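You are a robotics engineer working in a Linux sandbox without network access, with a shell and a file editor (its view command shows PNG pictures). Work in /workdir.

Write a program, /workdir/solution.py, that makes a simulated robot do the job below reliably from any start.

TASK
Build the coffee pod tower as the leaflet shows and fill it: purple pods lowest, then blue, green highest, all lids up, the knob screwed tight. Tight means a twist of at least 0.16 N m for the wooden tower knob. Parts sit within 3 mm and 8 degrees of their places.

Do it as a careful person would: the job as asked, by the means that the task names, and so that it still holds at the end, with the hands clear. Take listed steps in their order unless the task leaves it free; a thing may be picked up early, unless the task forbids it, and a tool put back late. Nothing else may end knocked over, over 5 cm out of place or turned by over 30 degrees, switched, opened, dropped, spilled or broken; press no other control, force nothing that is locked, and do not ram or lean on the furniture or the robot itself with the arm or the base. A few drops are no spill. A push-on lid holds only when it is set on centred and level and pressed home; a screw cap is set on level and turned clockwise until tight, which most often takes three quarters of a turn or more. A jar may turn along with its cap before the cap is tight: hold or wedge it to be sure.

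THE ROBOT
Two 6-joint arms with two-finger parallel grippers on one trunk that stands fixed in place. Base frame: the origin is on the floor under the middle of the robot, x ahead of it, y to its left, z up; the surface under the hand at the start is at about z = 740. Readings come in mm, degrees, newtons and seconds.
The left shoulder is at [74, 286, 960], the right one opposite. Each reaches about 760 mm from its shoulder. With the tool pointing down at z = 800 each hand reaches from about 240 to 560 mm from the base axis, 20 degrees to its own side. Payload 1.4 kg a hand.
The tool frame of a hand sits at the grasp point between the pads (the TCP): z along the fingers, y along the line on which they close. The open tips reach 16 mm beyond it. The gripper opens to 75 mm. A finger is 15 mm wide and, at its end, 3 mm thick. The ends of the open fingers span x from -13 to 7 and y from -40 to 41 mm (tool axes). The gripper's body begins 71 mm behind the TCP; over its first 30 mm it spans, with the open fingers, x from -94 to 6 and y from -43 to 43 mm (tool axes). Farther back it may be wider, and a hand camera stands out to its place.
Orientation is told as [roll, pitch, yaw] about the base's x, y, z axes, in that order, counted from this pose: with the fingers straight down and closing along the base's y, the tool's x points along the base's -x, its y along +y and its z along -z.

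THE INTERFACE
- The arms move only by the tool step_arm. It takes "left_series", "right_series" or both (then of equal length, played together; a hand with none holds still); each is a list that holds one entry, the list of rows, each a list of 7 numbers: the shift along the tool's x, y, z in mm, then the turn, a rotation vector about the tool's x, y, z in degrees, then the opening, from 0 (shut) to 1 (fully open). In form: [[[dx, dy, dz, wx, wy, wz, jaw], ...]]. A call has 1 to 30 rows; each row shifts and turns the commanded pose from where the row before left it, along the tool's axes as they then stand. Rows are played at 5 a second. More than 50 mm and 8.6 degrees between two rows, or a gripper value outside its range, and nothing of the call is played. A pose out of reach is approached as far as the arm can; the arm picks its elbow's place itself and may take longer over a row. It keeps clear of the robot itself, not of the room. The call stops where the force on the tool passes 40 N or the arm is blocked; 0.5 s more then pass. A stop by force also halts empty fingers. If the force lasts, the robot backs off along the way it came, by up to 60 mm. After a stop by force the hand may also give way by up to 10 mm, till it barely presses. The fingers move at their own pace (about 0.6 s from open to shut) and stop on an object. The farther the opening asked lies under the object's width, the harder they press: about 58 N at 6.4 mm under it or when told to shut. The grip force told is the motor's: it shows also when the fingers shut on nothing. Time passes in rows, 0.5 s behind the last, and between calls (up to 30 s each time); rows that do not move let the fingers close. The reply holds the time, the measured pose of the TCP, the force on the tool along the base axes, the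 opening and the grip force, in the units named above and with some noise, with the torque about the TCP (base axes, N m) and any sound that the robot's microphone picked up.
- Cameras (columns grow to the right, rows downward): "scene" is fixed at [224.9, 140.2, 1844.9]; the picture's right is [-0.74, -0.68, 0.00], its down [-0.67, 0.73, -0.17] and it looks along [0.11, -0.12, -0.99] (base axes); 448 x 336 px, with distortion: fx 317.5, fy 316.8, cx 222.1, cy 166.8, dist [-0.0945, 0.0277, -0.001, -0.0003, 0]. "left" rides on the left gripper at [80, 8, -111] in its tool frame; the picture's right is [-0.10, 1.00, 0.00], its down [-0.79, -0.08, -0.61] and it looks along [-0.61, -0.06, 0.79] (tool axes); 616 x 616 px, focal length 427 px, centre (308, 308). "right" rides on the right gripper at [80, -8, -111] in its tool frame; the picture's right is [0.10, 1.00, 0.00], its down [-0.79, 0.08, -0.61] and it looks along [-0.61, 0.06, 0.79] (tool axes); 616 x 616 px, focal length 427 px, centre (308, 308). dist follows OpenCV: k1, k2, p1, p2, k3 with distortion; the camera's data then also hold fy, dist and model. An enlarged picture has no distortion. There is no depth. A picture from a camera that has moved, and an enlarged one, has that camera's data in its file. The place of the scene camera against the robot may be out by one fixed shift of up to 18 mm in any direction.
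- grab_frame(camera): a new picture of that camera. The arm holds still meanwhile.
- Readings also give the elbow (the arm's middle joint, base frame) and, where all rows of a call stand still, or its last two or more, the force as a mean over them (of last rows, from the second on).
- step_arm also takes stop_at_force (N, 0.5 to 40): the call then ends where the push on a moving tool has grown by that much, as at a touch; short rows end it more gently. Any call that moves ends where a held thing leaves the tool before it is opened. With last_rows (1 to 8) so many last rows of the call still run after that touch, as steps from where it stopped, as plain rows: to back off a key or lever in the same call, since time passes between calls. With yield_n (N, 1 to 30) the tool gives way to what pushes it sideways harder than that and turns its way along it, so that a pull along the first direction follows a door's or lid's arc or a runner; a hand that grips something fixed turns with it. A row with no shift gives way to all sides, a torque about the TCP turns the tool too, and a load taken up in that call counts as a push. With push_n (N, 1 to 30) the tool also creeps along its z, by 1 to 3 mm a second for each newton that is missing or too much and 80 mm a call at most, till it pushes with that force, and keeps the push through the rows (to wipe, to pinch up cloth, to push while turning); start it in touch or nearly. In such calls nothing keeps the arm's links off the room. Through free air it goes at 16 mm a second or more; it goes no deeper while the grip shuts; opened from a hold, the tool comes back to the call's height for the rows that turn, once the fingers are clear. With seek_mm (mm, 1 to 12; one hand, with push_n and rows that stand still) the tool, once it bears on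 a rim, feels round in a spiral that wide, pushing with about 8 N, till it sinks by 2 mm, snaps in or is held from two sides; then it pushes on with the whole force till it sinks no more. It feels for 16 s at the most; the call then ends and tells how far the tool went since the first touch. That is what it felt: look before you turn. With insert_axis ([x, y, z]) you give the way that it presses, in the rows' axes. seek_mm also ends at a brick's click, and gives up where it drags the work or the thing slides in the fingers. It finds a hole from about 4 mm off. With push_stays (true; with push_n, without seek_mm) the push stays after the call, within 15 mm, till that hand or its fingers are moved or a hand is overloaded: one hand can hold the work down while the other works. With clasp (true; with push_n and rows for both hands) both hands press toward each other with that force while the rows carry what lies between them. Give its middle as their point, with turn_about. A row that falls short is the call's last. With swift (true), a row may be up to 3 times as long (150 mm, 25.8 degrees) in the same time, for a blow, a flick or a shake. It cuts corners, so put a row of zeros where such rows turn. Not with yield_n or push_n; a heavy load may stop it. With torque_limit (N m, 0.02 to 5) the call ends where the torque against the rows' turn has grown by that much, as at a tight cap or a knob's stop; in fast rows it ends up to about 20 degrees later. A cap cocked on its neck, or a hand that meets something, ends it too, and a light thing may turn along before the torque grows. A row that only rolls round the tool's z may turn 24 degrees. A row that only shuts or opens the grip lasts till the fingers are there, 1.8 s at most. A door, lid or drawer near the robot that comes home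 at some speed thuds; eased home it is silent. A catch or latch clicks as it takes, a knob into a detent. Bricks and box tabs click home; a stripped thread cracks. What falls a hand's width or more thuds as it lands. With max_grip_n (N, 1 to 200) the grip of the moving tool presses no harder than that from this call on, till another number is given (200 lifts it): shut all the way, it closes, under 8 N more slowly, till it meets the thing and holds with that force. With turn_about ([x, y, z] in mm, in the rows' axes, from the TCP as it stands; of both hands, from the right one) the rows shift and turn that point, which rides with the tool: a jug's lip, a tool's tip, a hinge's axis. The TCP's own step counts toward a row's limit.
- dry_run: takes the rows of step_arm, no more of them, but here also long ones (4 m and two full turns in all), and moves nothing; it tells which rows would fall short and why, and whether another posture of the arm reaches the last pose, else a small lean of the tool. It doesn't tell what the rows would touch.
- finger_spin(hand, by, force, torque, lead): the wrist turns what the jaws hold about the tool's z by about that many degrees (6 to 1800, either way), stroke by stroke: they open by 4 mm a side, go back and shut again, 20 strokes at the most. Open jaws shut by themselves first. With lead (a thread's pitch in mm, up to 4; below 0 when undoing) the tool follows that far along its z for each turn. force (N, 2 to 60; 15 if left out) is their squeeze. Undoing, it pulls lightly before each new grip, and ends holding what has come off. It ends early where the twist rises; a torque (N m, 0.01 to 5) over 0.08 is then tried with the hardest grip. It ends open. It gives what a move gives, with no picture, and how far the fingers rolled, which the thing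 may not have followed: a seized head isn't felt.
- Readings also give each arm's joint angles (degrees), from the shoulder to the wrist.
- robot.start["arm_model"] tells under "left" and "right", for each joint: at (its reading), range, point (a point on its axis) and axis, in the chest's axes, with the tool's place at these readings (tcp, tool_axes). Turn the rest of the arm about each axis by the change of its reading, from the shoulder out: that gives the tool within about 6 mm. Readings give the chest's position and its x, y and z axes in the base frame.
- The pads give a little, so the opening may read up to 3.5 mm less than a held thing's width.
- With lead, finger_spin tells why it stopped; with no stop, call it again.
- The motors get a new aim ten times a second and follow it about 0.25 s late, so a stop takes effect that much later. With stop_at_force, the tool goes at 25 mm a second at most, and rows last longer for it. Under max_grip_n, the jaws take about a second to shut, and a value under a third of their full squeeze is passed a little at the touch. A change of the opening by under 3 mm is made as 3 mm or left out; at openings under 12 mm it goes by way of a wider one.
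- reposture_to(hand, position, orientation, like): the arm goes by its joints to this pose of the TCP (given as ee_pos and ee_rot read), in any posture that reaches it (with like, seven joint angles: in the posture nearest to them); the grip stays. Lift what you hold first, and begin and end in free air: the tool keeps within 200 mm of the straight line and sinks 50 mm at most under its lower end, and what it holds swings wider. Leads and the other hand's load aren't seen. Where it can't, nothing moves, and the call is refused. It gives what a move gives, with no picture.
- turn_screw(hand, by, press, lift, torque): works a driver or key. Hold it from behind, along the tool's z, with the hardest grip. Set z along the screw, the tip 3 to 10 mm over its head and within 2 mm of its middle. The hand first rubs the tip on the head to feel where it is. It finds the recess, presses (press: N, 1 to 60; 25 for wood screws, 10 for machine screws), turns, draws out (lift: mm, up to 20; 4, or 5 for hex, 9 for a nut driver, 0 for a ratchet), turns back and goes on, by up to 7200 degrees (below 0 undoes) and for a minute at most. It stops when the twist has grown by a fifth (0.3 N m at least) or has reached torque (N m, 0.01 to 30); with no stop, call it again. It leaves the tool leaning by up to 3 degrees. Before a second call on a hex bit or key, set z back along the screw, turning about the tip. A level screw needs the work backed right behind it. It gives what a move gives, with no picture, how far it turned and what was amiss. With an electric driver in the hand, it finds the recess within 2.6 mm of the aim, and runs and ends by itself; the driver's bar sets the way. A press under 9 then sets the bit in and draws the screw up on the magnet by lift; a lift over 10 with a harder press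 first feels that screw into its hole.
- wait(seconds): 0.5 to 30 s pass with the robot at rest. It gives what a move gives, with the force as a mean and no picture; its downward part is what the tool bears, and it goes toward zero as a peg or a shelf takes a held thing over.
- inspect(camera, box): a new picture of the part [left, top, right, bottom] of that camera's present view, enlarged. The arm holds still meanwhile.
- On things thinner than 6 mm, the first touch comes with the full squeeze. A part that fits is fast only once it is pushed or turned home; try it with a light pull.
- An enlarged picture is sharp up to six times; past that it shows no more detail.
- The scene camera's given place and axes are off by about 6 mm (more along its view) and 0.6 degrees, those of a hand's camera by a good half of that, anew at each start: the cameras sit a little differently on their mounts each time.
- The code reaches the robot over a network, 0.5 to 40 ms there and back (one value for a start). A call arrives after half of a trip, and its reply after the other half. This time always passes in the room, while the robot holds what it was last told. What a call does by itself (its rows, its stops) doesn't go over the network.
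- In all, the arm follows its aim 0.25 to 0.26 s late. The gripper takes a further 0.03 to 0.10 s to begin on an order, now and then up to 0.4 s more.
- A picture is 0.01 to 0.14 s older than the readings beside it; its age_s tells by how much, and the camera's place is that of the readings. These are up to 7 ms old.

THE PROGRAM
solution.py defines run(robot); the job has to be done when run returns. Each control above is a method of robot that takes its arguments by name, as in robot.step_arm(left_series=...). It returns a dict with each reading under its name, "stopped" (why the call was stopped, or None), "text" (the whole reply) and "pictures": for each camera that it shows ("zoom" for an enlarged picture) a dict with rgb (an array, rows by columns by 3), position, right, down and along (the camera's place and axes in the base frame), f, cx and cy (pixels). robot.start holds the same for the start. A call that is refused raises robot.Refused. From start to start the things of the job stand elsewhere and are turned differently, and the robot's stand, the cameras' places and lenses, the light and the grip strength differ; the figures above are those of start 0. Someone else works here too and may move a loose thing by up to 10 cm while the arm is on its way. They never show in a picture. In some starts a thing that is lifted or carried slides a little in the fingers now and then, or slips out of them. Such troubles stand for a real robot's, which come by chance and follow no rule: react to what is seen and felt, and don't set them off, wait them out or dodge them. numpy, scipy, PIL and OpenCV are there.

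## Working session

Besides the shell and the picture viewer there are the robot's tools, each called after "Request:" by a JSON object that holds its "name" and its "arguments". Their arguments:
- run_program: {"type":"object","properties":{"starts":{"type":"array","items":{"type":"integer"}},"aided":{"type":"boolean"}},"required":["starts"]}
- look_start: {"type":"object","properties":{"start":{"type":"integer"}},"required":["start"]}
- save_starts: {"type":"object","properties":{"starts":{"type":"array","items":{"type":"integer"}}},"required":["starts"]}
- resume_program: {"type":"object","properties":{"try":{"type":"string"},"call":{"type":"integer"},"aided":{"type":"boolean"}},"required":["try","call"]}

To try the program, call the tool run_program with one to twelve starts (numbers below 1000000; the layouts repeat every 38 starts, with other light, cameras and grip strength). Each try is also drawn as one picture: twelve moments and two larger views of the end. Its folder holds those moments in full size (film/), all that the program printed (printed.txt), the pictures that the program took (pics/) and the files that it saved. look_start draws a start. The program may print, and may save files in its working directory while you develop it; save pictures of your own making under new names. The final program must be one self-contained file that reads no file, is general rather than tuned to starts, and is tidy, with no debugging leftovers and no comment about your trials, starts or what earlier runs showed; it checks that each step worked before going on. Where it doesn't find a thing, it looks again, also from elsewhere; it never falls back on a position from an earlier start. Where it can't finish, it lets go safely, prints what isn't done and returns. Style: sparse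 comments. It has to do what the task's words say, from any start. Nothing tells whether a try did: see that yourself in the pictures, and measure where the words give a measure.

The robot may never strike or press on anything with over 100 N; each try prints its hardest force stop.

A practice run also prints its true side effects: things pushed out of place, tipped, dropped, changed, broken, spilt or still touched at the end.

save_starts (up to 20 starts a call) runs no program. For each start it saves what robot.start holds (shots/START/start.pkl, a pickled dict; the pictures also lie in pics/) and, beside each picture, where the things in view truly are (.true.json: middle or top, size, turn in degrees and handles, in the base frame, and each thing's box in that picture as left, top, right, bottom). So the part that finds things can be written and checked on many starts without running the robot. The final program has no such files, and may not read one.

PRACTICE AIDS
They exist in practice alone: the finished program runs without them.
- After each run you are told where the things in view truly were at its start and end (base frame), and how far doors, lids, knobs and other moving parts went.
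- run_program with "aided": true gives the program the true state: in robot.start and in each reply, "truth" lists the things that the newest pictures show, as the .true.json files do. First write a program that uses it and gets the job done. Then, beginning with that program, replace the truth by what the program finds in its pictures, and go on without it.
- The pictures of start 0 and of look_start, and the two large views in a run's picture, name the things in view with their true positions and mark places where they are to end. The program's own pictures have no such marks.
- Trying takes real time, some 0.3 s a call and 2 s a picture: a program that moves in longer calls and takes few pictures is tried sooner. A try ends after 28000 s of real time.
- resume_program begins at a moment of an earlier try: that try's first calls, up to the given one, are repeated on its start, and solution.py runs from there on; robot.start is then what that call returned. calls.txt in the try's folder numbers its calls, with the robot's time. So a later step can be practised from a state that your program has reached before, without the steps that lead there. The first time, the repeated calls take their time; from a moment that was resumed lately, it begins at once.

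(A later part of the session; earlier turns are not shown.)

```bash
cd /workdir && awk '/^806 /{f=1} f{print} /^833 /{exit}' runs/030_start6/spy.txt | cut -c1-250; awk '/^501 /{f=1} f{print} /^515 /{exit}' runs/028_start6/spy.txt | cut -c1-330; head -20 runs/030_start6/spy.txt | cut -c1-250;  awk '/^52[5-9] /{f=1} f{print} /^539 /{exit}' runs/030_start6/spy.txt | cut -c1-450; OMP_NUM_THREADS=1 python vw.py 030 24 25 26 27
```

```text
806 grab_frame l rows 0  jaw 0.00 {'camera': 'right'}
## view 24 [ 53.5 573.1 892.9  36.5 -40.3]
## > gauge (view)
##    follow <blue pod [402.2 162.7 852.8] lean 0.4 yaw 89.6> moved [0.4 0.3 0. ] seen 0.86 share 0.86
## < gauge <blue pod [24.  -0.3 31.9] lean 139.9 yaw -179.9>
## < align [-2.5  4.1 -0.7]
## < exact ([397.9 164.7 861.2], R)
## > lower (right, <blue pod [400.8 162.8 822. ] lean 0.0 yaw 0.0>, [397.9 164.7 861.2], R)
## > enter (right, [397.9 164.7 870.2], R, 9)
807 step_arm r rows 1 [-2.6  2.7  3.1  0.2  0.2  0.1] jaw 0.00  t 959.5 F [-2.4, -1.5, -0.9] T 0.0 open 49.4 14.7 p [398.  164.2 892. ] 
## > sink ([397.9 164.7 874.2], R)
808 step_arm r rows 1 [ 4.2 -0.1  5.7  0.1 -0.   0.1] jaw 0.00  t 960.2 F [4.7, 3.3, 0.7] T 0.06 open 49.4 14.0 p [398.6 165.8 887.5] 
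809 step_arm r rows 1 [3.7 0.2 3.9 0.  0.1 0.1] jaw 0.00  t 961.0 F [0.5, -0.4, 0.8] T 0.01 open 49.4 14.4 p [398.1 164.4 880.5] 
810 step_arm r rows 1 [ 1.4  0.   2.1  0.1 -0.   0.1] jaw 0.00  t 961.7 F [-0.4, -1.0, -0.2] T -0.04 open 49.4 14.6 p [398.2 165.  879.6] 
811 step_arm r rows 1 [1.7 0.1 1.8 0.1 0.1 0.1] jaw 0.00  t 962.4 F [2.3, 2.3, 0.4] T 0.05 open 49.4 14.2 p [397.5 165.  876.1] 
812 step_arm r rows 1 [ 1.6 -0.2  1.9 -0.1 -0.   0.1] jaw 0.00  t 963.2 F [4.4, 2.8, 0.6] T 0.02 open 49.4 13.8 p [396.8 165.6 873.5] 
## < sink -0.67
813 step_arm r rows 1 [ 0.4 -0.6 -0.3 -0.  -0.1  0. ] jaw 0.00  t 963.9 F [-0.1, 0.9, 0.5] T -0.01 open 49.4 14.3 p [397.5 164.9 872.8] 
## > sink ([397.9 164.7 860.7], R, 4, 4)
814 step_arm r rows 1 [ 2.6 -0.3  3.1 -0.1 -0.1 -0. ] jaw 0.00  t 964.6 F [-0.6, 0.1, 0.9] T 0.04 open 49.4 14.5 p [397.2 165.1 869.1] 
815 step_arm r rows 1 [ 2.2 -0.4  2.5 -0.1 -0.1 -0. ] jaw 0.00  t 965.4 F [0.4, -0.3, 0.5] T 0.01 open 49.4 14.4 p [397.8 164.9 868. ] 
816 step_arm r rows 1 [ 1.9 -0.1  2.2 -0.1 -0.  -0. ] jaw 0.00  t 966.1 F [0.2, -0.6, 0.9] T -0.01 open 49.4 14.3 p [397.6 164.6 865.9] 
817 step_arm r rows 1 [ 1.5 -0.2  2.  -0.1 -0.1 -0. ] jaw 0.00  t 966.8 F [0.5, -0.6, 0.8] T 0.0 open 49.4 14.6 p [397.6 164.2 863.8] 
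818 step_arm r rows 1 [ 1.4 -0.3  2.1 -0.1 -0.1 -0. ] jaw 0.00  t 967.5 F [-1.9, -2.4, 0.5] T 0.0 open 49.4 14.5 p [398.4 164.8 860.4] 
## < sink -0.23
## < enter [397.9 164.7 870.2]
819 step_arm r rows 2 [0. 0. 0. 0. 0. 0.] jaw 0.85  t 968.6 F [-0.6, -0.1, 0.1] T -0.02 open 63.6 0.0 p [398.8 164.2 858.7] 
820 step_arm r rows 2 [-21.8   1.2 -27.7  -0.    0.    0. ] jaw 0.85  t 969.5 F [-1.4, -1.9, -2.1] T 0.02 open 63.6 0.0 p [398.2 163.2 881.9] 
## STATE 16 tower 11 call 820 t 969.5 cpu 14
## > confirm (<blue pod [400.8 162.8 822. ] lean 0.0 yaw 0.0>)
821 step_arm r rows 1 [0. 0. 0. 0. 0. 0.] jaw 0.85  t 970.3 F [0.7, 0.3, -0.8] T -0.05 open 63.6 0.1 p [398.3 163.3 882. ] 
822 grab_frame l rows 0  jaw 0.00 {'camera': 'right'}
## view 25 [ 54.  574.5 892.2  35.8 -40.1]
## > perch (view, <blue pod [400.8 162.8 822. ] lean 0.0 yaw 0.0>)
## < align [-1.3  3.1 -0.3]
##    follow <blue pod [400.1 166.5 821.9] lean 0.3 yaw -0.0> moved [0.6 0.7 0.2] seen 0.90 share 0.91
## < perch <blue pod [401.4 163.4 822.2] lean 0.3 yaw -0.0>
## < confirm True
## STATE 17 tower 12 call 822 t 970.3 cpu 14
## > add (sleeve)
## > relay ((<sleeve [ 524.1 -172.9  743. ] lean 0.2 yaw -0.0>, <sleeve [ 576.  -167.9  743. ] lean 0.1 yaw 0.1>), (<sleeve [376.6 206.7 840. ] lean 0.0 yaw 73.8>))
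## < relay (plan(5.0 right <sleeve [ 524.1 -172.9  743. ] lean 0.2 yaw -0.0> [ 15.3 479.6 780.7   4.7 -20. ] (33, (0, 0, 5), 36, 15, 19.1)), <sleeve [418.  44. 744.] lean 0.0 yaw -0.0>)
## > take (plan(5.0 right <sleeve [ 524.1 -172.9  743. ] lean 0.2 yaw -0.0> [ 15.3 479.6 780.7   4.7 -20. ] (33, (0, 0, 5), 36, 15, 19.1)))
823 step_arm r rows 2 [0. 0. 0. 0. 0. 0.] jaw 0.48 {'max_grip_n': 200} t 972.1 F [0.2, -0.3, -1.0] T 0.01 open 46.3 54.0 p [398.  163.7 886.3] 
824 step_arm r rows 2 [0. 0. 0. 0. 0. 0.] jaw 0.48 {'max_grip_n': 200} t 973.1 F [-1.2, -0.3, 0.5] T 0.04 open 46.3 53.9 p [398.  163.7 886.4] 
825 step_arm r rows 17 [ 218.5 -280.6  -63.1   34.    20.2   60.9] jaw 0.48  t 977.1 F [-0.1, -0.2, -0.2] T 0.03 open 46.3 53.6 p [ 523.5 -172.4  831.4] 
826 step_arm r rows 1 [ 0.7 -0.4 -0.3  0.2  0.2 -0. ] jaw 0.48  t 977.9 F [0.2, 0.8, -0.3] T 0.0 open 46.3 54.2 p [ 523.4 -173.1  831. ] 
827 step_arm r rows 1 [0. 0. 0. 0. 0. 0.] jaw 0.48  t 978.6 F [0.9, -0.5, -0.5] T 0.01 open 46.3 53.8 p [ 523.4 -173.1  831. ] 
828 grab_frame l rows 0  jaw 0.00 {'camera': 'right'}
## view 26 [ 15.3 479.6 830.7   4.7 -20. ]
##    follow <sleeve [ 525.5 -172.7  742.2] lean 0.1 yaw -0.0> moved [ 1.4  0.1 -0.8] seen 1.00 share 0.00
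## ! take Trouble('the sleeve is not where it was')
## ! add Trouble('the sleeve is not where it was')
## STATE 18 tower 12 call 828 t 978.6 cpu 15
## > hunt (<sleeve [ 524.1 -172.9  743. ] lean 0.2 yaw -0.0>)
829 step_arm r rows 5 [ 28.2  19.1 -84.1   4.8  10.1  19.1] jaw 0.48  t 980.2 F [3.1, 0.7, -0.6] T 0.02 open 35.5 0.1 p [ 482.7 -167.5  887.9] ['stopped in row 4 (right hand): the held thing left the tool; the commanded pose is now the measured one']
830 step_arm r rows 5 [-46.4 -34.4 -11.   -4.6   1.5 -24.2] jaw 0.48  t 981.7 F [2.0, 1.2, 1.2] T -0.03 open 35.5 0.1 p [ 537.9 -189.7  911.6] 
831 step_arm r rows 1 [0. 0. 0. 0. 0. 0.] jaw 0.48  t 982.5 F [2.5, 1.7, 2.1] T 0.0 open 35.5 0.0 p [ 537.8 -189.8  911.6] 
832 grab_frame l rows 0  jaw 0.00 {'camera': 'right'}
## view 27 [ 12.9 488.  904.4  15.7 -10. ]
##    tumbled [(array([ 539.1, -200.4,  753.3]), 84, 0.86), (array([ 538.9, -199.8,  752.9]), 90, 0.84), (array([ 583.3, -165.9,  754.7]), 114, 0.44), (array([ 703.5, -119. ,  764. ]), 169, 0.41)]
## > examine (<sleeve [ 529.1 -183.2  751.4] lean 84.4 yaw -38.2>)
833 step_arm r rows 5 [ 36.8 -10.   66.7  -7.3 -10.3 -27.1] jaw 0.48  t 985.7 F [-0.9, 0.9, 1.0] T -0.01 open 35.5 0.2 p [ 520.  -212.9  828.6] 
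501 step_arm l rows 17 [  90.1  142.8 -322.5   -6.8    1.6   -6.8] jaw 0.00  t 644.9 F [-1.4, 0.5, -0.5] T -0.02 open 0.0 41.4 p [418.7 113.8 922.7] ['stopped in row 8 (left hand): the held thing left the tool; the commanded pose is now the measured one']
## ! sight Trouble('stopped in row 8 (left hand): the held thing left the tool; the commanded pose is now the measured one')
## ! exact Trouble('stopped in row 8 (left hand): the held thing left the tool; the commanded pose is now the measured one')
## ! put Trouble('stopped in row 8 (left hand): the held thing left the tool; the commanded pose is now the measured one')
## ! add Trouble('stopped in row 8 (left hand): the held thing left the tool; the commanded pose is now the measured one')
## STATE 10 tower 6 call 501 t 644.9 cpu 121
## > add (sleeve)
502 step_arm l rows 2 [0. 0. 0. 0. 0. 0.] jaw 0.53  t 646.2 F [0.8, -0.5, 0.5] T -0.02 open 40.1 0.1 p [418.6 113.5 922.6] 
## > search (sleeve)
503 step_arm l rows 7 [21.7 -6.1 13.9  6.  39.9 12. ] jaw 0.53  t 648.2 F [-1.7, 1.9, -0.9] T -0.02 open 40.1 0.1 p [404.7 117.5 904.9] 
504 step_arm l rows 1 [0. 0. 0. 0. 0. 0.] jaw 0.53  t 648.9 F [-0.6, 0.8, 0.4] T 0.03 open 40.1 0.1 p [404.8 117.5 904.9] 
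505 grab_frame l rows 0  jaw 0.00 {'camera': 'left'}
## view 65 [-27.8 390.3 904.  -14.6  -0. ]
506 step_arm l rows 15 [-83.5  10.4  48.6  -0.2  -0.1 -63.9] jaw 0.53  t 653.1 F [-2.3, 1.0, -0.6] T 0.03 open 40.1 0.0 p [494.1 102.6 858.9] 
507 step_arm l rows 1 [0. 0. 0. 0. 0. 0.] jaw 0.53  t 653.8 F [-2.5, -0.1, -1.0] T -0.02 open 40.1 0.1 p [494.1 102.6 858.9] 
508 grab_frame l rows 0  jaw 0.00 {'camera': 'left'}
## view 66 [-24.1 476.8 857.   45.6   0. ]
509 step_arm l rows 21 [109.9   7.2 -39.9  -7.2  10.4  87.5] jaw 0.53  t 659.0 F [2.0, -1.7, 1.2] T 0.03 open 40.1 0.1 p [385.5 158.6 902.8] 
510 step_arm l rows 1 [0. 0. 0. 0. 0. 0.] jaw 0.53  t 659.7 F [1.6, -1.1, -0.4] T 0.01 open 40.1 0.0 p [384.6 159.1 902.1] 
511 grab_frame l rows 0  jaw 0.00 {'camera': 'left'}
## view 67 [-23.5 355.  904.4 -42.8  10. ]
512 step_arm l rows 5 [-85.3 -45.3  -9.5  -0.2 -10.5   0.8] jaw 0.53  t 661.7 F [-0.2, 0.6, -1.1] T -0.05 open 40.1 0.1 p [374.   65.7 904.7] 
513 step_arm l rows 1 [0. 0. 0. 0. 0. 0.] jaw 0.53  t 662.5 F [-0.5, 0.5, -0.7] T -0.01 open 40.1 0.0 p [374.   65.7 904.7] 
514 grab_frame l rows 0  jaw 0.00 {'camera': 'left'}
## view 68 [-36.9 393.1 904.  -30.3  -0. ]
## > relay ((<sleeve [ 524.1 -172.9  743. ] lean 0.2 yaw -0.0>, <sleeve [ 576.  -167.9  743. ] lean 0.1 yaw 0.1>), (<sleeve [375.5 207.  778. ] lean 0.0 yaw 73.9>))
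## < relay (plan(4.5 right <sleeve [ 524.1 -172.9  743. ] lean 0.2 yaw -0.0> [ 15.3 479.6 780.7   4.7 -20. ]), <sleeve [334.  44. 744.] lean 0.0 yaw -0.0>)
## > take (plan(4.5 right <sleeve [ 524.1 -172.9  743. ] lean 0.2 yaw -0.0> [ 15.3 479.6 780.7   4.7 -20. ]))
515 step_arm r rows 2 [0. 0. 0. 0. 0. 0.] jaw 0.48 {'max_grip_n': 200} t 665.2 F [-0.5, 0.6, 0.7] T -0.01 open 36.5 0.1 p [ 143.5 -480.4 1008.6] 
## STATE 0 tower 6 call 501 t 0 cpu 1
## > lay (left)
502 step_arm l rows 18 [167.4 361.1  -3.2 -33.7   2.1 -36.7] jaw 0.00  t 650.6 F [-0.6, -0.7, 0.1] T 0.0 open 19.2 15.6 p [274.2 631.  929.1] 
503 step_arm l rows 3 [ 49.7 -86.6  -0.    4.3  -1.8   3.1] jaw 0.00  t 651.7 F [0.6, 2.8, 0.3] T -0.01 open 19.2 15.0 p [278.4 540.9 890.1] 
504 step_arm l rows 2 [ 15.4 -48.9   9.7   2.1  -1.6   1.4] jaw 0.00  t 652.6 F [-0.5, 2.1, -0.1] T -0.02 open 19.2 15.2 p [291.9 494.3 869.6] 
505 step_arm l rows 1 [  7.4 -30.   18.9   0.6  -0.5   0.9] jaw 0.00  t 653.3 F [-1.8, 0.3, 0.7] T -0.06 open 19.2 15.6 p [309.2 469.6 852. ] 
## > sink ([354.1 474.7 777.3], R)
506 step_arm l rows 3 [ 10.9 -14.   23.7  -0.1   0.6   0.8] jaw 0.00  t 654.5 F [-0.2, -0.5, 1.5] T -0.02 open 19.2 15.8 p [322.1 460.7 826.3] 
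507 step_arm l rows 3 [13.6 -6.  23.7 -0.2  0.9  0.4] jaw 0.00  t 655.6 F [-0.4, 0.5, 0.6] T 0.04 open 19.2 15.7 p [329.2 458.4 800.4] 
508 step_arm l rows 2 [ 5.9 -3.1 18.9  0.1  0.9  0.1] jaw 0.00  t 656.5 F [-0.9, 1.5, 1.6] T -0.04 open 19.2 15.4 p [335.  457.8 780.1] 
509 step_arm l rows 1 [-1.1 -0.8 13.   0.2  0.2 -0.1] jaw 0.00  t 657.4 F [-3.5, -1.9, 6.9] T -0.07 open 19.2 15.4 p [350.  464.7 776.5] 
## < sink -0.81
510 step_arm l rows 2 [0. 0. 0. 0. 0. 0.] jaw 0.42  t 658.5 F [-1.2, 0.7, 0.7] T 0.0 open 31.2 0.1 p [348.9 464.  774.2] 
511 step_arm l rows 3 [-48.7  -4.5 -17.9  -0.    0.1   0. ] jaw 0.42  t 659.7 F [-0.2, -0.2, -0.9] T 0.03 open 31.2 0.2 p [370.1 465.2 815.4] 
## STATE 1 tower 6 call 511 t 659.7 cpu 1
## > hunt (<sleeve [354.9 466.7 742.4] lean 2.2 yaw 49.5>)
512 step_arm l rows 11 [ -56.6  185.1 -168.6   -7.9   41.8  -15.3] jaw 0.42  t 662.4 F [-1.4, -0.9, -0.8] T -0.02 open 31.2 0.0 p [ 269.2  607.9 1004.7] 
513 step_arm l rows 1 [0. 0. 0. 0. 0. 0.] jaw 0.42  t 663.1 F [-0.5, -1.9, -1.3] T 0.0 open 31.2 0.1 p [ 269.2  608.  1004.8] 
514 grab_frame l rows 0  jaw 0.00 {'camera': 'left'}
## view 0 [ 28.2 322.  908.    1.3  -0. ]
525 step_arm l rows 3 [ 5.2 -3.3 21.1  0.2  0.2  0. ] jaw 0.48  t 674.2 F [-2.2, -1.3, 0.6] T -0.01 open 36.2 0.0 p [352.2 465.7 839.2] 
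526 step_arm l rows 3 [ 5.8 -1.1 20.6  0.2  0.1  0. ] jaw 0.48  t 675.4 F [-1.1, -0.6, 0.9] T 0.0 open 36.2 0.2 p [354.1 466.2 817.8] 
527 step_arm l rows 2 [ 4.8 -0.5 15.6  0.2 -0.   0. ] jaw 0.48  t 676.3 F [0.6, 0.4, 1.5] T -0.01 open 36.2 0.1 p [355.1 467.  802. ] 
528 step_arm l rows 2 [ 3.1 -0.3  9.2  0.2  0.1  0.1] jaw 0.48  t 677.2 F [1.9, 0.8, 0.3] T -0.02 open 36.2 0.0 p [355.9 466.2 792. ] 
529 step_arm l rows 1 [ 1.4  0.2  5.   0.1 -0.2  0. ] jaw 0.48  t 678.0 F [0.5, -0.4, 1.2] T 0.03 open 36.2 0.1 p [354.2 467.  784.8] 
530 step_arm l rows 1 [ 0.4 -0.7  2.7  0.1 -0.1  0.1] jaw 0.48  t 678.7 F [-0.8, 0.1, 0.9] T -0.01 open 36.2 0.0 p [356.  466.9 783.3] 
531 step_arm l rows 1 [0.8 0.  2.5 0.1 0.  0.1] jaw 0.48  t 679.5 F [0.1, 0.3, 1.1] T 0.01 open 36.2 0.1 p [356.6 467.4 781.5] 
532 step_arm l rows 1 [1.2 0.1 2.4 0.  0.1 0.1] jaw 0.48  t 680.3 F [-3.0, -1.6, 1.7] T 0.02 open 36.2 0.0 p [357.  465.9 777.7] 
## < sink -1.57
533 step_arm l rows 2 [0. 0. 0. 0. 0. 0.] jaw 0.00 {'max_grip_n': 15} t 682.4 F [0.1, -0.5, -0.1] T 0.0 open 19.2 14.8 p [356.5 466.7 777.6] 
534 step_arm l rows 2 [0. 0. 0. 0. 0. 0.] jaw 0.00 {'max_grip_n': 15} t 683.3 F [-0.8, -0.7, 0.2] T -0.02 open 19.2 15.0 p [356.5 466.7 777.6] 
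535 step_arm l rows 10 [ -49.6   -0.9 -133.    -0.1    0.2    0. ] jaw 0.00  t 685.8 F [-3.3, -1.1, -1.9] T -0.04 open 19.2 15.2 p [355.2 461.3 915.4] 
## > put (left, (<sleeve [375.5 207.  778. ] lean 0.0 yaw 73.9>), True)
## > exact (left, [ 373.8  207.4 1020.   -20.   -19.6], <sleeve [375.5 207.  778. ] lean 0.0 yaw 73.9>, True)
## > sight (left, [ 373.8  207.4 1020.   -20.   -19.6], <sleeve [375.5 207.  778. ] lean 0.0 yaw 73.9>)
536 step_arm l rows 13 [-112.8   -4.6 -168.6   12.9   -2.    38.1] jaw 0.00  t 688.8 F [2.1, 1.6, 2.2] T 0.01 open 19.2 15.0 p [ 352.2  452.6 1103.2] ['left hand out of reach, approached as far as the arm can: row 12 (row 12: joint 4 at its end (1 is at the shoulder); short by 11.0 mm and 2.0 degrees)']
537 reposture_to l rows 0  jaw 0.00 {'hand': 'left', 'position': [357.1, 449.8, 1105.7], 'orientation': [4.5, -20.5, -13.1], 'like': [-26.9, 10.8, 0.0, 62.6, 87.7, 80.5, -37.6]} t 689.5 F [-0.6, 0.4, 0.2] T -0.01 open 19.2 15.5 p [ 351.9  453.2 1103.1] 
## ! sight Trouble('out of reach')
## ! exact Trouble('out of reach')
## ! put Trouble('out of reach')
## ! add Trouble('out of reach')
## STATE 3 tower 6 call 537 t 689.5 cpu 2
## > lay (left)
538 step_arm l rows 11 [ 99.2  36.5 255.7 -15.4   0.9 -45.9] jaw 0.00  t 692.4 F [0.2, 0.4, -0.8] T 0.0 open 19.2 14.6 p [345.5 497.5 831.8] 
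539 step_arm l rows 1 [ 0.3  0.8  0.9 -0.1  0.  -0.2] jaw 0.00  t 693.1 F [-1.2, -1.8, 0.7] T -0.02 open 19.2 14.2 p [344.6 497.8 830. ] 
```

View /workdir/view/m.png

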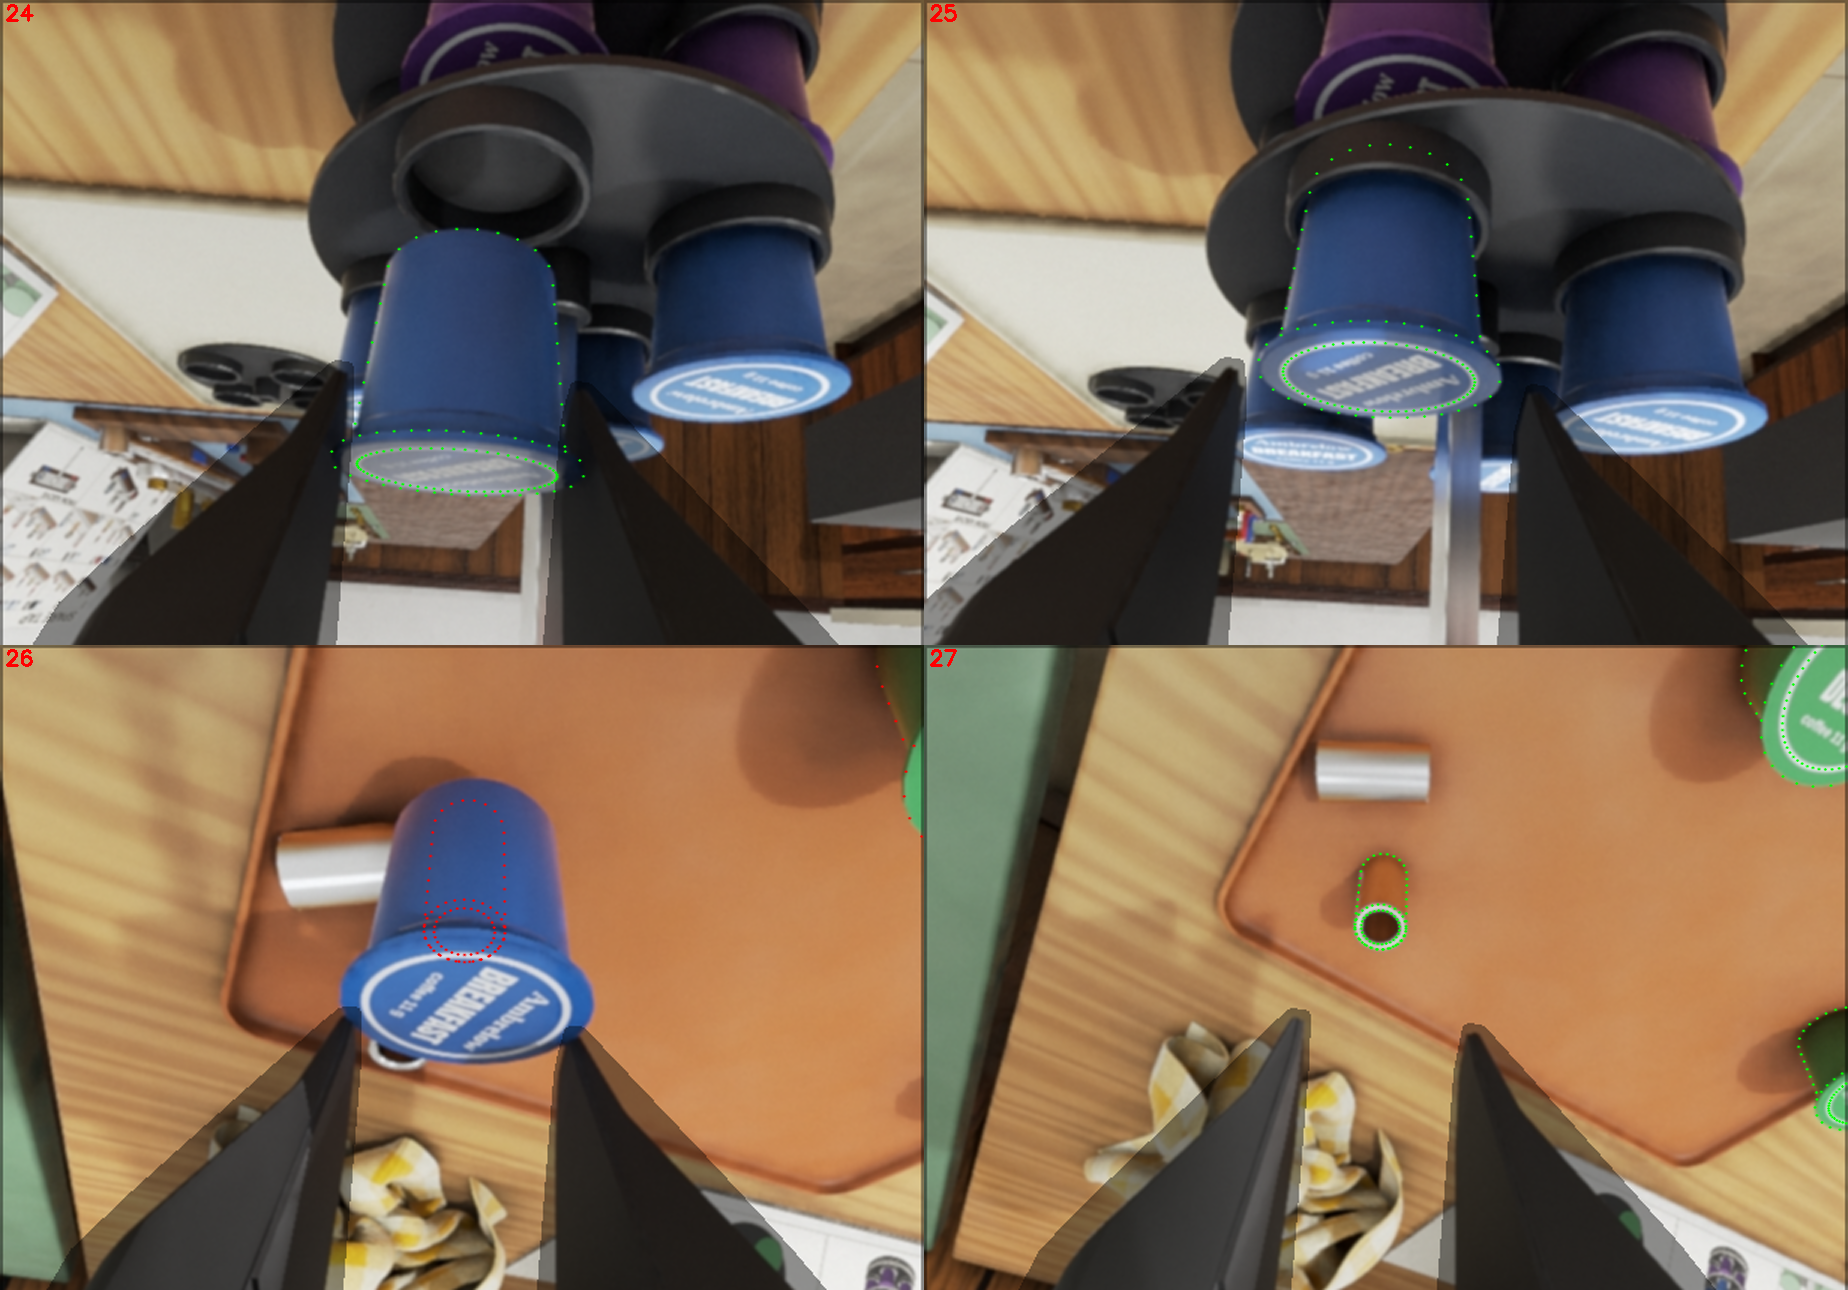

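```bash
cd /workdir && wc -l src/*.py && cat mk.sh && cat src/a_kin.py src/b_arm.py
```

```text
    99 src/a_kin.py
   170 src/b_arm.py
   259 src/c_plan.py
     1 src/cal.py
   401 src/d_see.py
   114 src/dbg.py
    37 src/dev.py
    24 src/e1.py
    24 src/e10.py
    25 src/e11.py
    11 src/e12.py
    24 src/e2.py
    51 src/e3.py
    51 src/e3b.py
    24 src/e4.py
    14 src/e5.py
    37 src/e6.py
    33 src/e7.py
    34 src/e8.py
    45 src/e9.py
   221 src/e_map.py
   855 src/f_job.py
     4 src/state.py
  2558 total
#!/bin/bash
cd /workdir; cat src/a_kin.py src/b_arm.py src/c_plan.py src/d_see.py src/e_map.py src/f_job.py "$@" > solution.py; python -m py_compile solution.py
from collections import Counter, namedtuple
from contextlib import suppress
from itertools import cycle

import cv2
import numpy as np
from scipy.optimize import least_squares
from scipy.sparse.csgraph import dijkstra
from scipy.spatial.transform import Rotation as Rot

rad, deg, norm = np.radians, np.degrees, np.linalg.norm
UP = np.array([0., 0., 1.])
DOWN = np.diag([-1., 1., -1.])
LOW, HIGH = rad([-140, -88, -60, -178, -88, -118]), rad([140, 118, 85, -2, 88, 118])
UPPER, FORE, BEND, LINK = 264., np.hypot(245, 60), np.arctan2(245, 60), 74.
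HAND = np.array([-44., 0., -166.3])


def turn(axis, angle):
    angle = np.asarray(angle, float)
    i, j = (axis + 1) % 3, (axis + 2) % 3
    R = np.zeros(angle.shape + (3, 3))
    R[..., axis, axis] = 1
    R[..., i, i] = R[..., j, j] = np.cos(angle)
    R[..., j, i] = np.sin(angle)
    R[..., i, j] = -np.sin(angle)
    return R


def spin(vector):
    return Rot.from_rotvec(vector, degrees=True).as_matrix()


def unspin(R):
    return Rot.from_matrix(R).as_rotvec(degrees=True)


def aim(yaw, tilt=0.):
    """Tool axes with a level closing line; a negative tilt points the fingers outward."""
    return turn(2, rad(yaw)) @ turn(1, rad(tilt)) @ DOWN


def heading(angle):
    angle = rad(angle)[..., None]
    return np.cos(angle) * [1, 0, 0] + np.sin(angle) * [0, 1, 0]


def bearing(v):
    return deg(np.arctan2(v[..., 1], v[..., 0]))


def wrap(angle, period=360.):
    return (angle + period / 2) % period - period / 2


def at(p, z):
    return np.array([p[0], p[1], z], float)


def apart(a, b):
    return norm(np.asarray(a)[..., :2] - np.asarray(b)[..., :2], axis=-1)


def forward(base, q):
    """Tool pose, the points of joints 2 to 5 and the wrist's axes."""
    a, b, c, d, e, g = np.moveaxis(q, -1, 0)
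    out = heading(deg(a))

    def lean(t):
        return np.sin(t)[..., None] * out + np.cos(t)[..., None] * UP

    shoulder = base + 20 * out
    elbow = shoulder + UPPER * lean(b)
    knuckle = elbow + FORE * lean(b + c + BEND)
    wrist = knuckle - LINK * lean(b + c + d)
    W = turn(2, a) @ turn(1, b + c + d) @ turn(0, e)
    R = W @ turn(2, g)
    return wrist + R @ HAND, R @ DOWN, np.stack([shoulder, elbow, knuckle, wrist], -2), W


def inverse(base, p, R):
    R = R @ DOWN
    w = p - R @ HAND - base
    a = np.arctan2(w[..., 1], w[..., 0])
    M = turn(2, -a) @ R
    s = np.arctan2(M[..., 0, 2], M[..., 2, 2])
    e = -np.arcsin(np.clip(M[..., 1, 2], -1, 1))
    g = np.arctan2(M[..., 1, 0], M[..., 1, 1])
    r = np.hypot(w[..., 0], w[..., 1]) - 20 + LINK * np.sin(s)
    z = w[..., 2] + LINK * np.cos(s)
    with np.errstate(invalid='ignore'):
        k = np.arccos((r * r + z * z - UPPER ** 2 - FORE ** 2) / (2 * UPPER * FORE))
    b = np.arctan2(r, z) - np.arctan2(FORE * np.sin(k), UPPER + FORE * np.cos(k))
    return np.stack([a, b, k - BEND, s - b - k + BEND, e, g], -1)


def slack(q):
    """Degrees left to the nearest joint limit."""
    return np.nan_to_num(deg(np.minimum(q - LOW, HIGH - q)).min(-1), nan=-99.)


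class Trouble(Exception):
    pass


class Arm:
    # Joint offsets, base shift, base tilt, camera shift, camera turn, sag of joints 2 to 5.
    PRIOR = np.array([0] * 6 + [3.5, 0, -2, 0, -1, 0] + [0] * 6 + [.16, -.18, 1.15, 1.4])
    SPREAD = np.array([1.5, 1.5, 1.5, 1.5, 4, 4, 4, 5, 4, .5, .8, .3, 3, 3, 3, .4, .4, .4, .1, .1, .25, .4])

    def __init__(self, robot, name):
        self.robot, self.name, self.reply = robot, name, robot.start
        points = robot.start['arm_model'][name]['point']
        self.base = np.array(robot.start['chest position']) + [points[0][0], points[0][1], points[1][2]]
        self.side = np.sign(self.base[1])
        self.x = self.PRIOR.copy()
        self.sent = self.read()
        self.goal = self.joints()
        picture, (p, R) = robot.start['pictures'][name], self.sent
        axes = np.array([picture[key] for key in ('right', 'down', 'along')]).T
        self.mount = R.T @ (picture['position'] - p), spin(unspin(R.T @ axes))
        self.jaw = 1.
        self.lag = np.zeros(6)
        self.load = None
        self.fitted = False

    def read(self):
        R = Rot.from_euler('xyz', self.reply[self.name + '_ee_rot'], degrees=True).as_matrix() @ DOWN
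        return np.array(self.reply[self.name + '_ee_pos'], float), R

    def joints(self):
        return inverse(self.base, *self.read())

    def opening(self):
        return self.reply[self.name + '_opening']

    def force(self):
        return np.array(self.reply[self.name + '_force'])

    def twist(self):
        return self.reply[self.name + '_ft_torque'][2]

    def bend(self, q, x):
        """True minus read joint angles."""
        p, R, points, W = forward(self.base, q + rad(x[:6]))
        lever = (p + R @ [-35, 0, -120])[..., None, :] - points
        pitch = heading(deg(q[..., 0]) + 90)
        axes = np.stack([pitch, pitch, pitch, W[..., 0]], -2)
        moment = (np.cross(lever, -UP) * axes).sum(-1) / 100
        extra = np.zeros(q.shape)
        extra[..., 1:5] = moment * x[18:22]
        return rad(x[:6] + extra)

    def tool(self, q=None, x=None):
        """Where the tool truly is at the read joint angles q."""
        q = self.joints() if q is None else q
        x = self.x if x is None else x
        p, R = forward(self.base, q + self.bend(q, x))[:2]
        B = spin(x[9:12])
        return (p - self.base) @ B.T + self.base + x[6:9], B @ R

    def solve(self, p, R):
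        B = spin(self.x[9:12])
        q = inverse(self.base, (p - self.base - self.x[6:9]) @ B + self.base, B.T @ R)
        return q - self.bend(q - rad(self.x[:6]), self.x)

    def lens(self, x=None):
        """The camera's place and axes in the tool's frame."""
        x = self.x if x is None else x
        return self.mount[0] + x[12:15], spin(x[15:18]) @ self.mount[1]

    def eye(self, q=None, x=None):
        (p, R), (shift, axes) = self.tool(q, x), self.lens(x)
        return p + R @ shift, R @ axes

    def play(self, path, rest=0, **options):
        """Sends the arm through the joint angles in path."""
        rows, (p0, R0) = [], self.sent
        for q in path:
            if slack(q) < 0:
                raise Trouble('a pose is out of reach')
            p, R = forward(self.base, q + self.lag)[:2]
            shift, twist = p - p0, unspin(R0.T @ R)
            n = int(max(norm(shift) / 48, norm(twist) / 8.4)) + 1
            for k in range(n):
                rows.append([*((R0 @ spin(twist * k / n)).T @ shift / n).tolist(), *(twist / n).tolist(), self.jaw])
            p0, R0 = p, R
        rows += [[0.] * 6 + [self.jaw]] * rest
        for k in range(0, len(rows), 30):
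            self.reply = self.robot.step_arm(**{self.name + '_series': [rows[k:k + 30]]}, **options)
            why = self.reply['stopped'] or ('out of reach' in self.reply['text'] and 'out of reach')
            if why:
                self.anchor()
                raise Trouble(why)
        self.sent = p0, R0
        if len(path):
            self.goal = path[-1]

    def anchor(self):
        """Gives the arm its present pose outright, so that the commanded pose is known again."""
        self.sent, self.goal, self.lag = self.read(), self.joints(), np.zeros(6)
        if 'commanded pose is now the measured' in self.reply.get('text', ''):
            return
        told = {key: self.reply[f'{self.name}_{key}'] for key in ('ee_pos', 'ee_rot', 'joint angles')}
        with suppress(self.robot.Refused):
            self.reply = self.robot.reposture_to(hand=self.name, position=told['ee_pos'], orientation=told['ee_rot'], like=told['joint angles'])

    def go(self, p, R, step=25.):
        p0, R0 = self.tool(self.goal)
        twist = unspin(R0.T @ R)
        t = np.linspace(0, 1, int(max(norm(p - p0) / step, norm(twist) / (step / 4))) + 2)[1:, None]
        self.play(self.solve(p0 + t * (p - p0), R0 @ spin(t * twist)))

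    def steer(self, p, R, gain=.55):
        """Works off part of what friction and weight leave between this pose and the readings."""
        self.lag = self.lag + gain * np.nan_to_num(self.solve(p, R) - self.joints())

    def trim(self, within=.5, height=False, tries=6):
        p, R = self.tool(self.goal)
        for _ in range(tries):
            now, axes = self.tool()
            wanted = p if height else at(p, now[2])
            if norm(wanted - now) < within and norm(unspin(R.T @ axes)) < 1.3 * within:
                break
            self.steer(wanted, R)
            self.play([self.goal])

    def sink(self, p, R, longest=20., push=7.):
        """Lowers the tool down the vertical through p till it is there or held up; returns the height left."""
        z, now, pushed = self.tool(self.goal)[0][2], self.tool()[0], 0.
        while now[2] - p[2] > .8 and pushed < push:
            step = np.clip((now[2] - p[2]) / 2.5, 2.5, longest)
            self.steer(at(p, now[2]), R, .5 if pushed < 2 else .1)
            z -= step
            self.go(at(p, z), R, 8)
            before, now = now, self.tool()[0]
            pushed = max(pushed + .82 * step - (before - now)[2], 0)
        if pushed > 2:
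            self.go(at(p, z + pushed), R)
        return now[2] - p[2]

    def slide(self, z, longest):
        """Lowers a threaded load, giving way to what pushes it sideways; returns the height left."""
        (p, R), now, pushed = self.tool(self.goal), self.tool()[0], 0.
        while now[2] - z > .8 and pushed < 6:
            force = self.force()
            side = norm(force[:2])
            if side > 3.5 or force[2] > 4:
                step = 1.5
                p = p + at(force, 0) / max(2.8, side / 1.2)
            else:
                step = np.clip((now[2] - z) / 2.5, 2.5, longest if pushed < 2 else 2.5)
                self.steer(at(p, now[2]), R, .3)
            p = p - step * UP
            self.go(p, R, 8)
            before, now = now, self.tool()[0]
            pushed = max(pushed + .82 * step - (before - now)[2], 0)
        if pushed > 2:
            self.go(p + pushed * UP, R)
        return now[2] - z

    def grip(self, width, force=None):
        self.jaw = float(np.clip(width / 75., 0, 1))
        for _ in range(4):
            before = self.opening()
            self.play([], rest=2, **({} if force is None else {'max_grip_n': force}))
            if abs(self.opening() - before) < .4 or abs(self.opening() - width) < 2:
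                break
        return self.opening()
```

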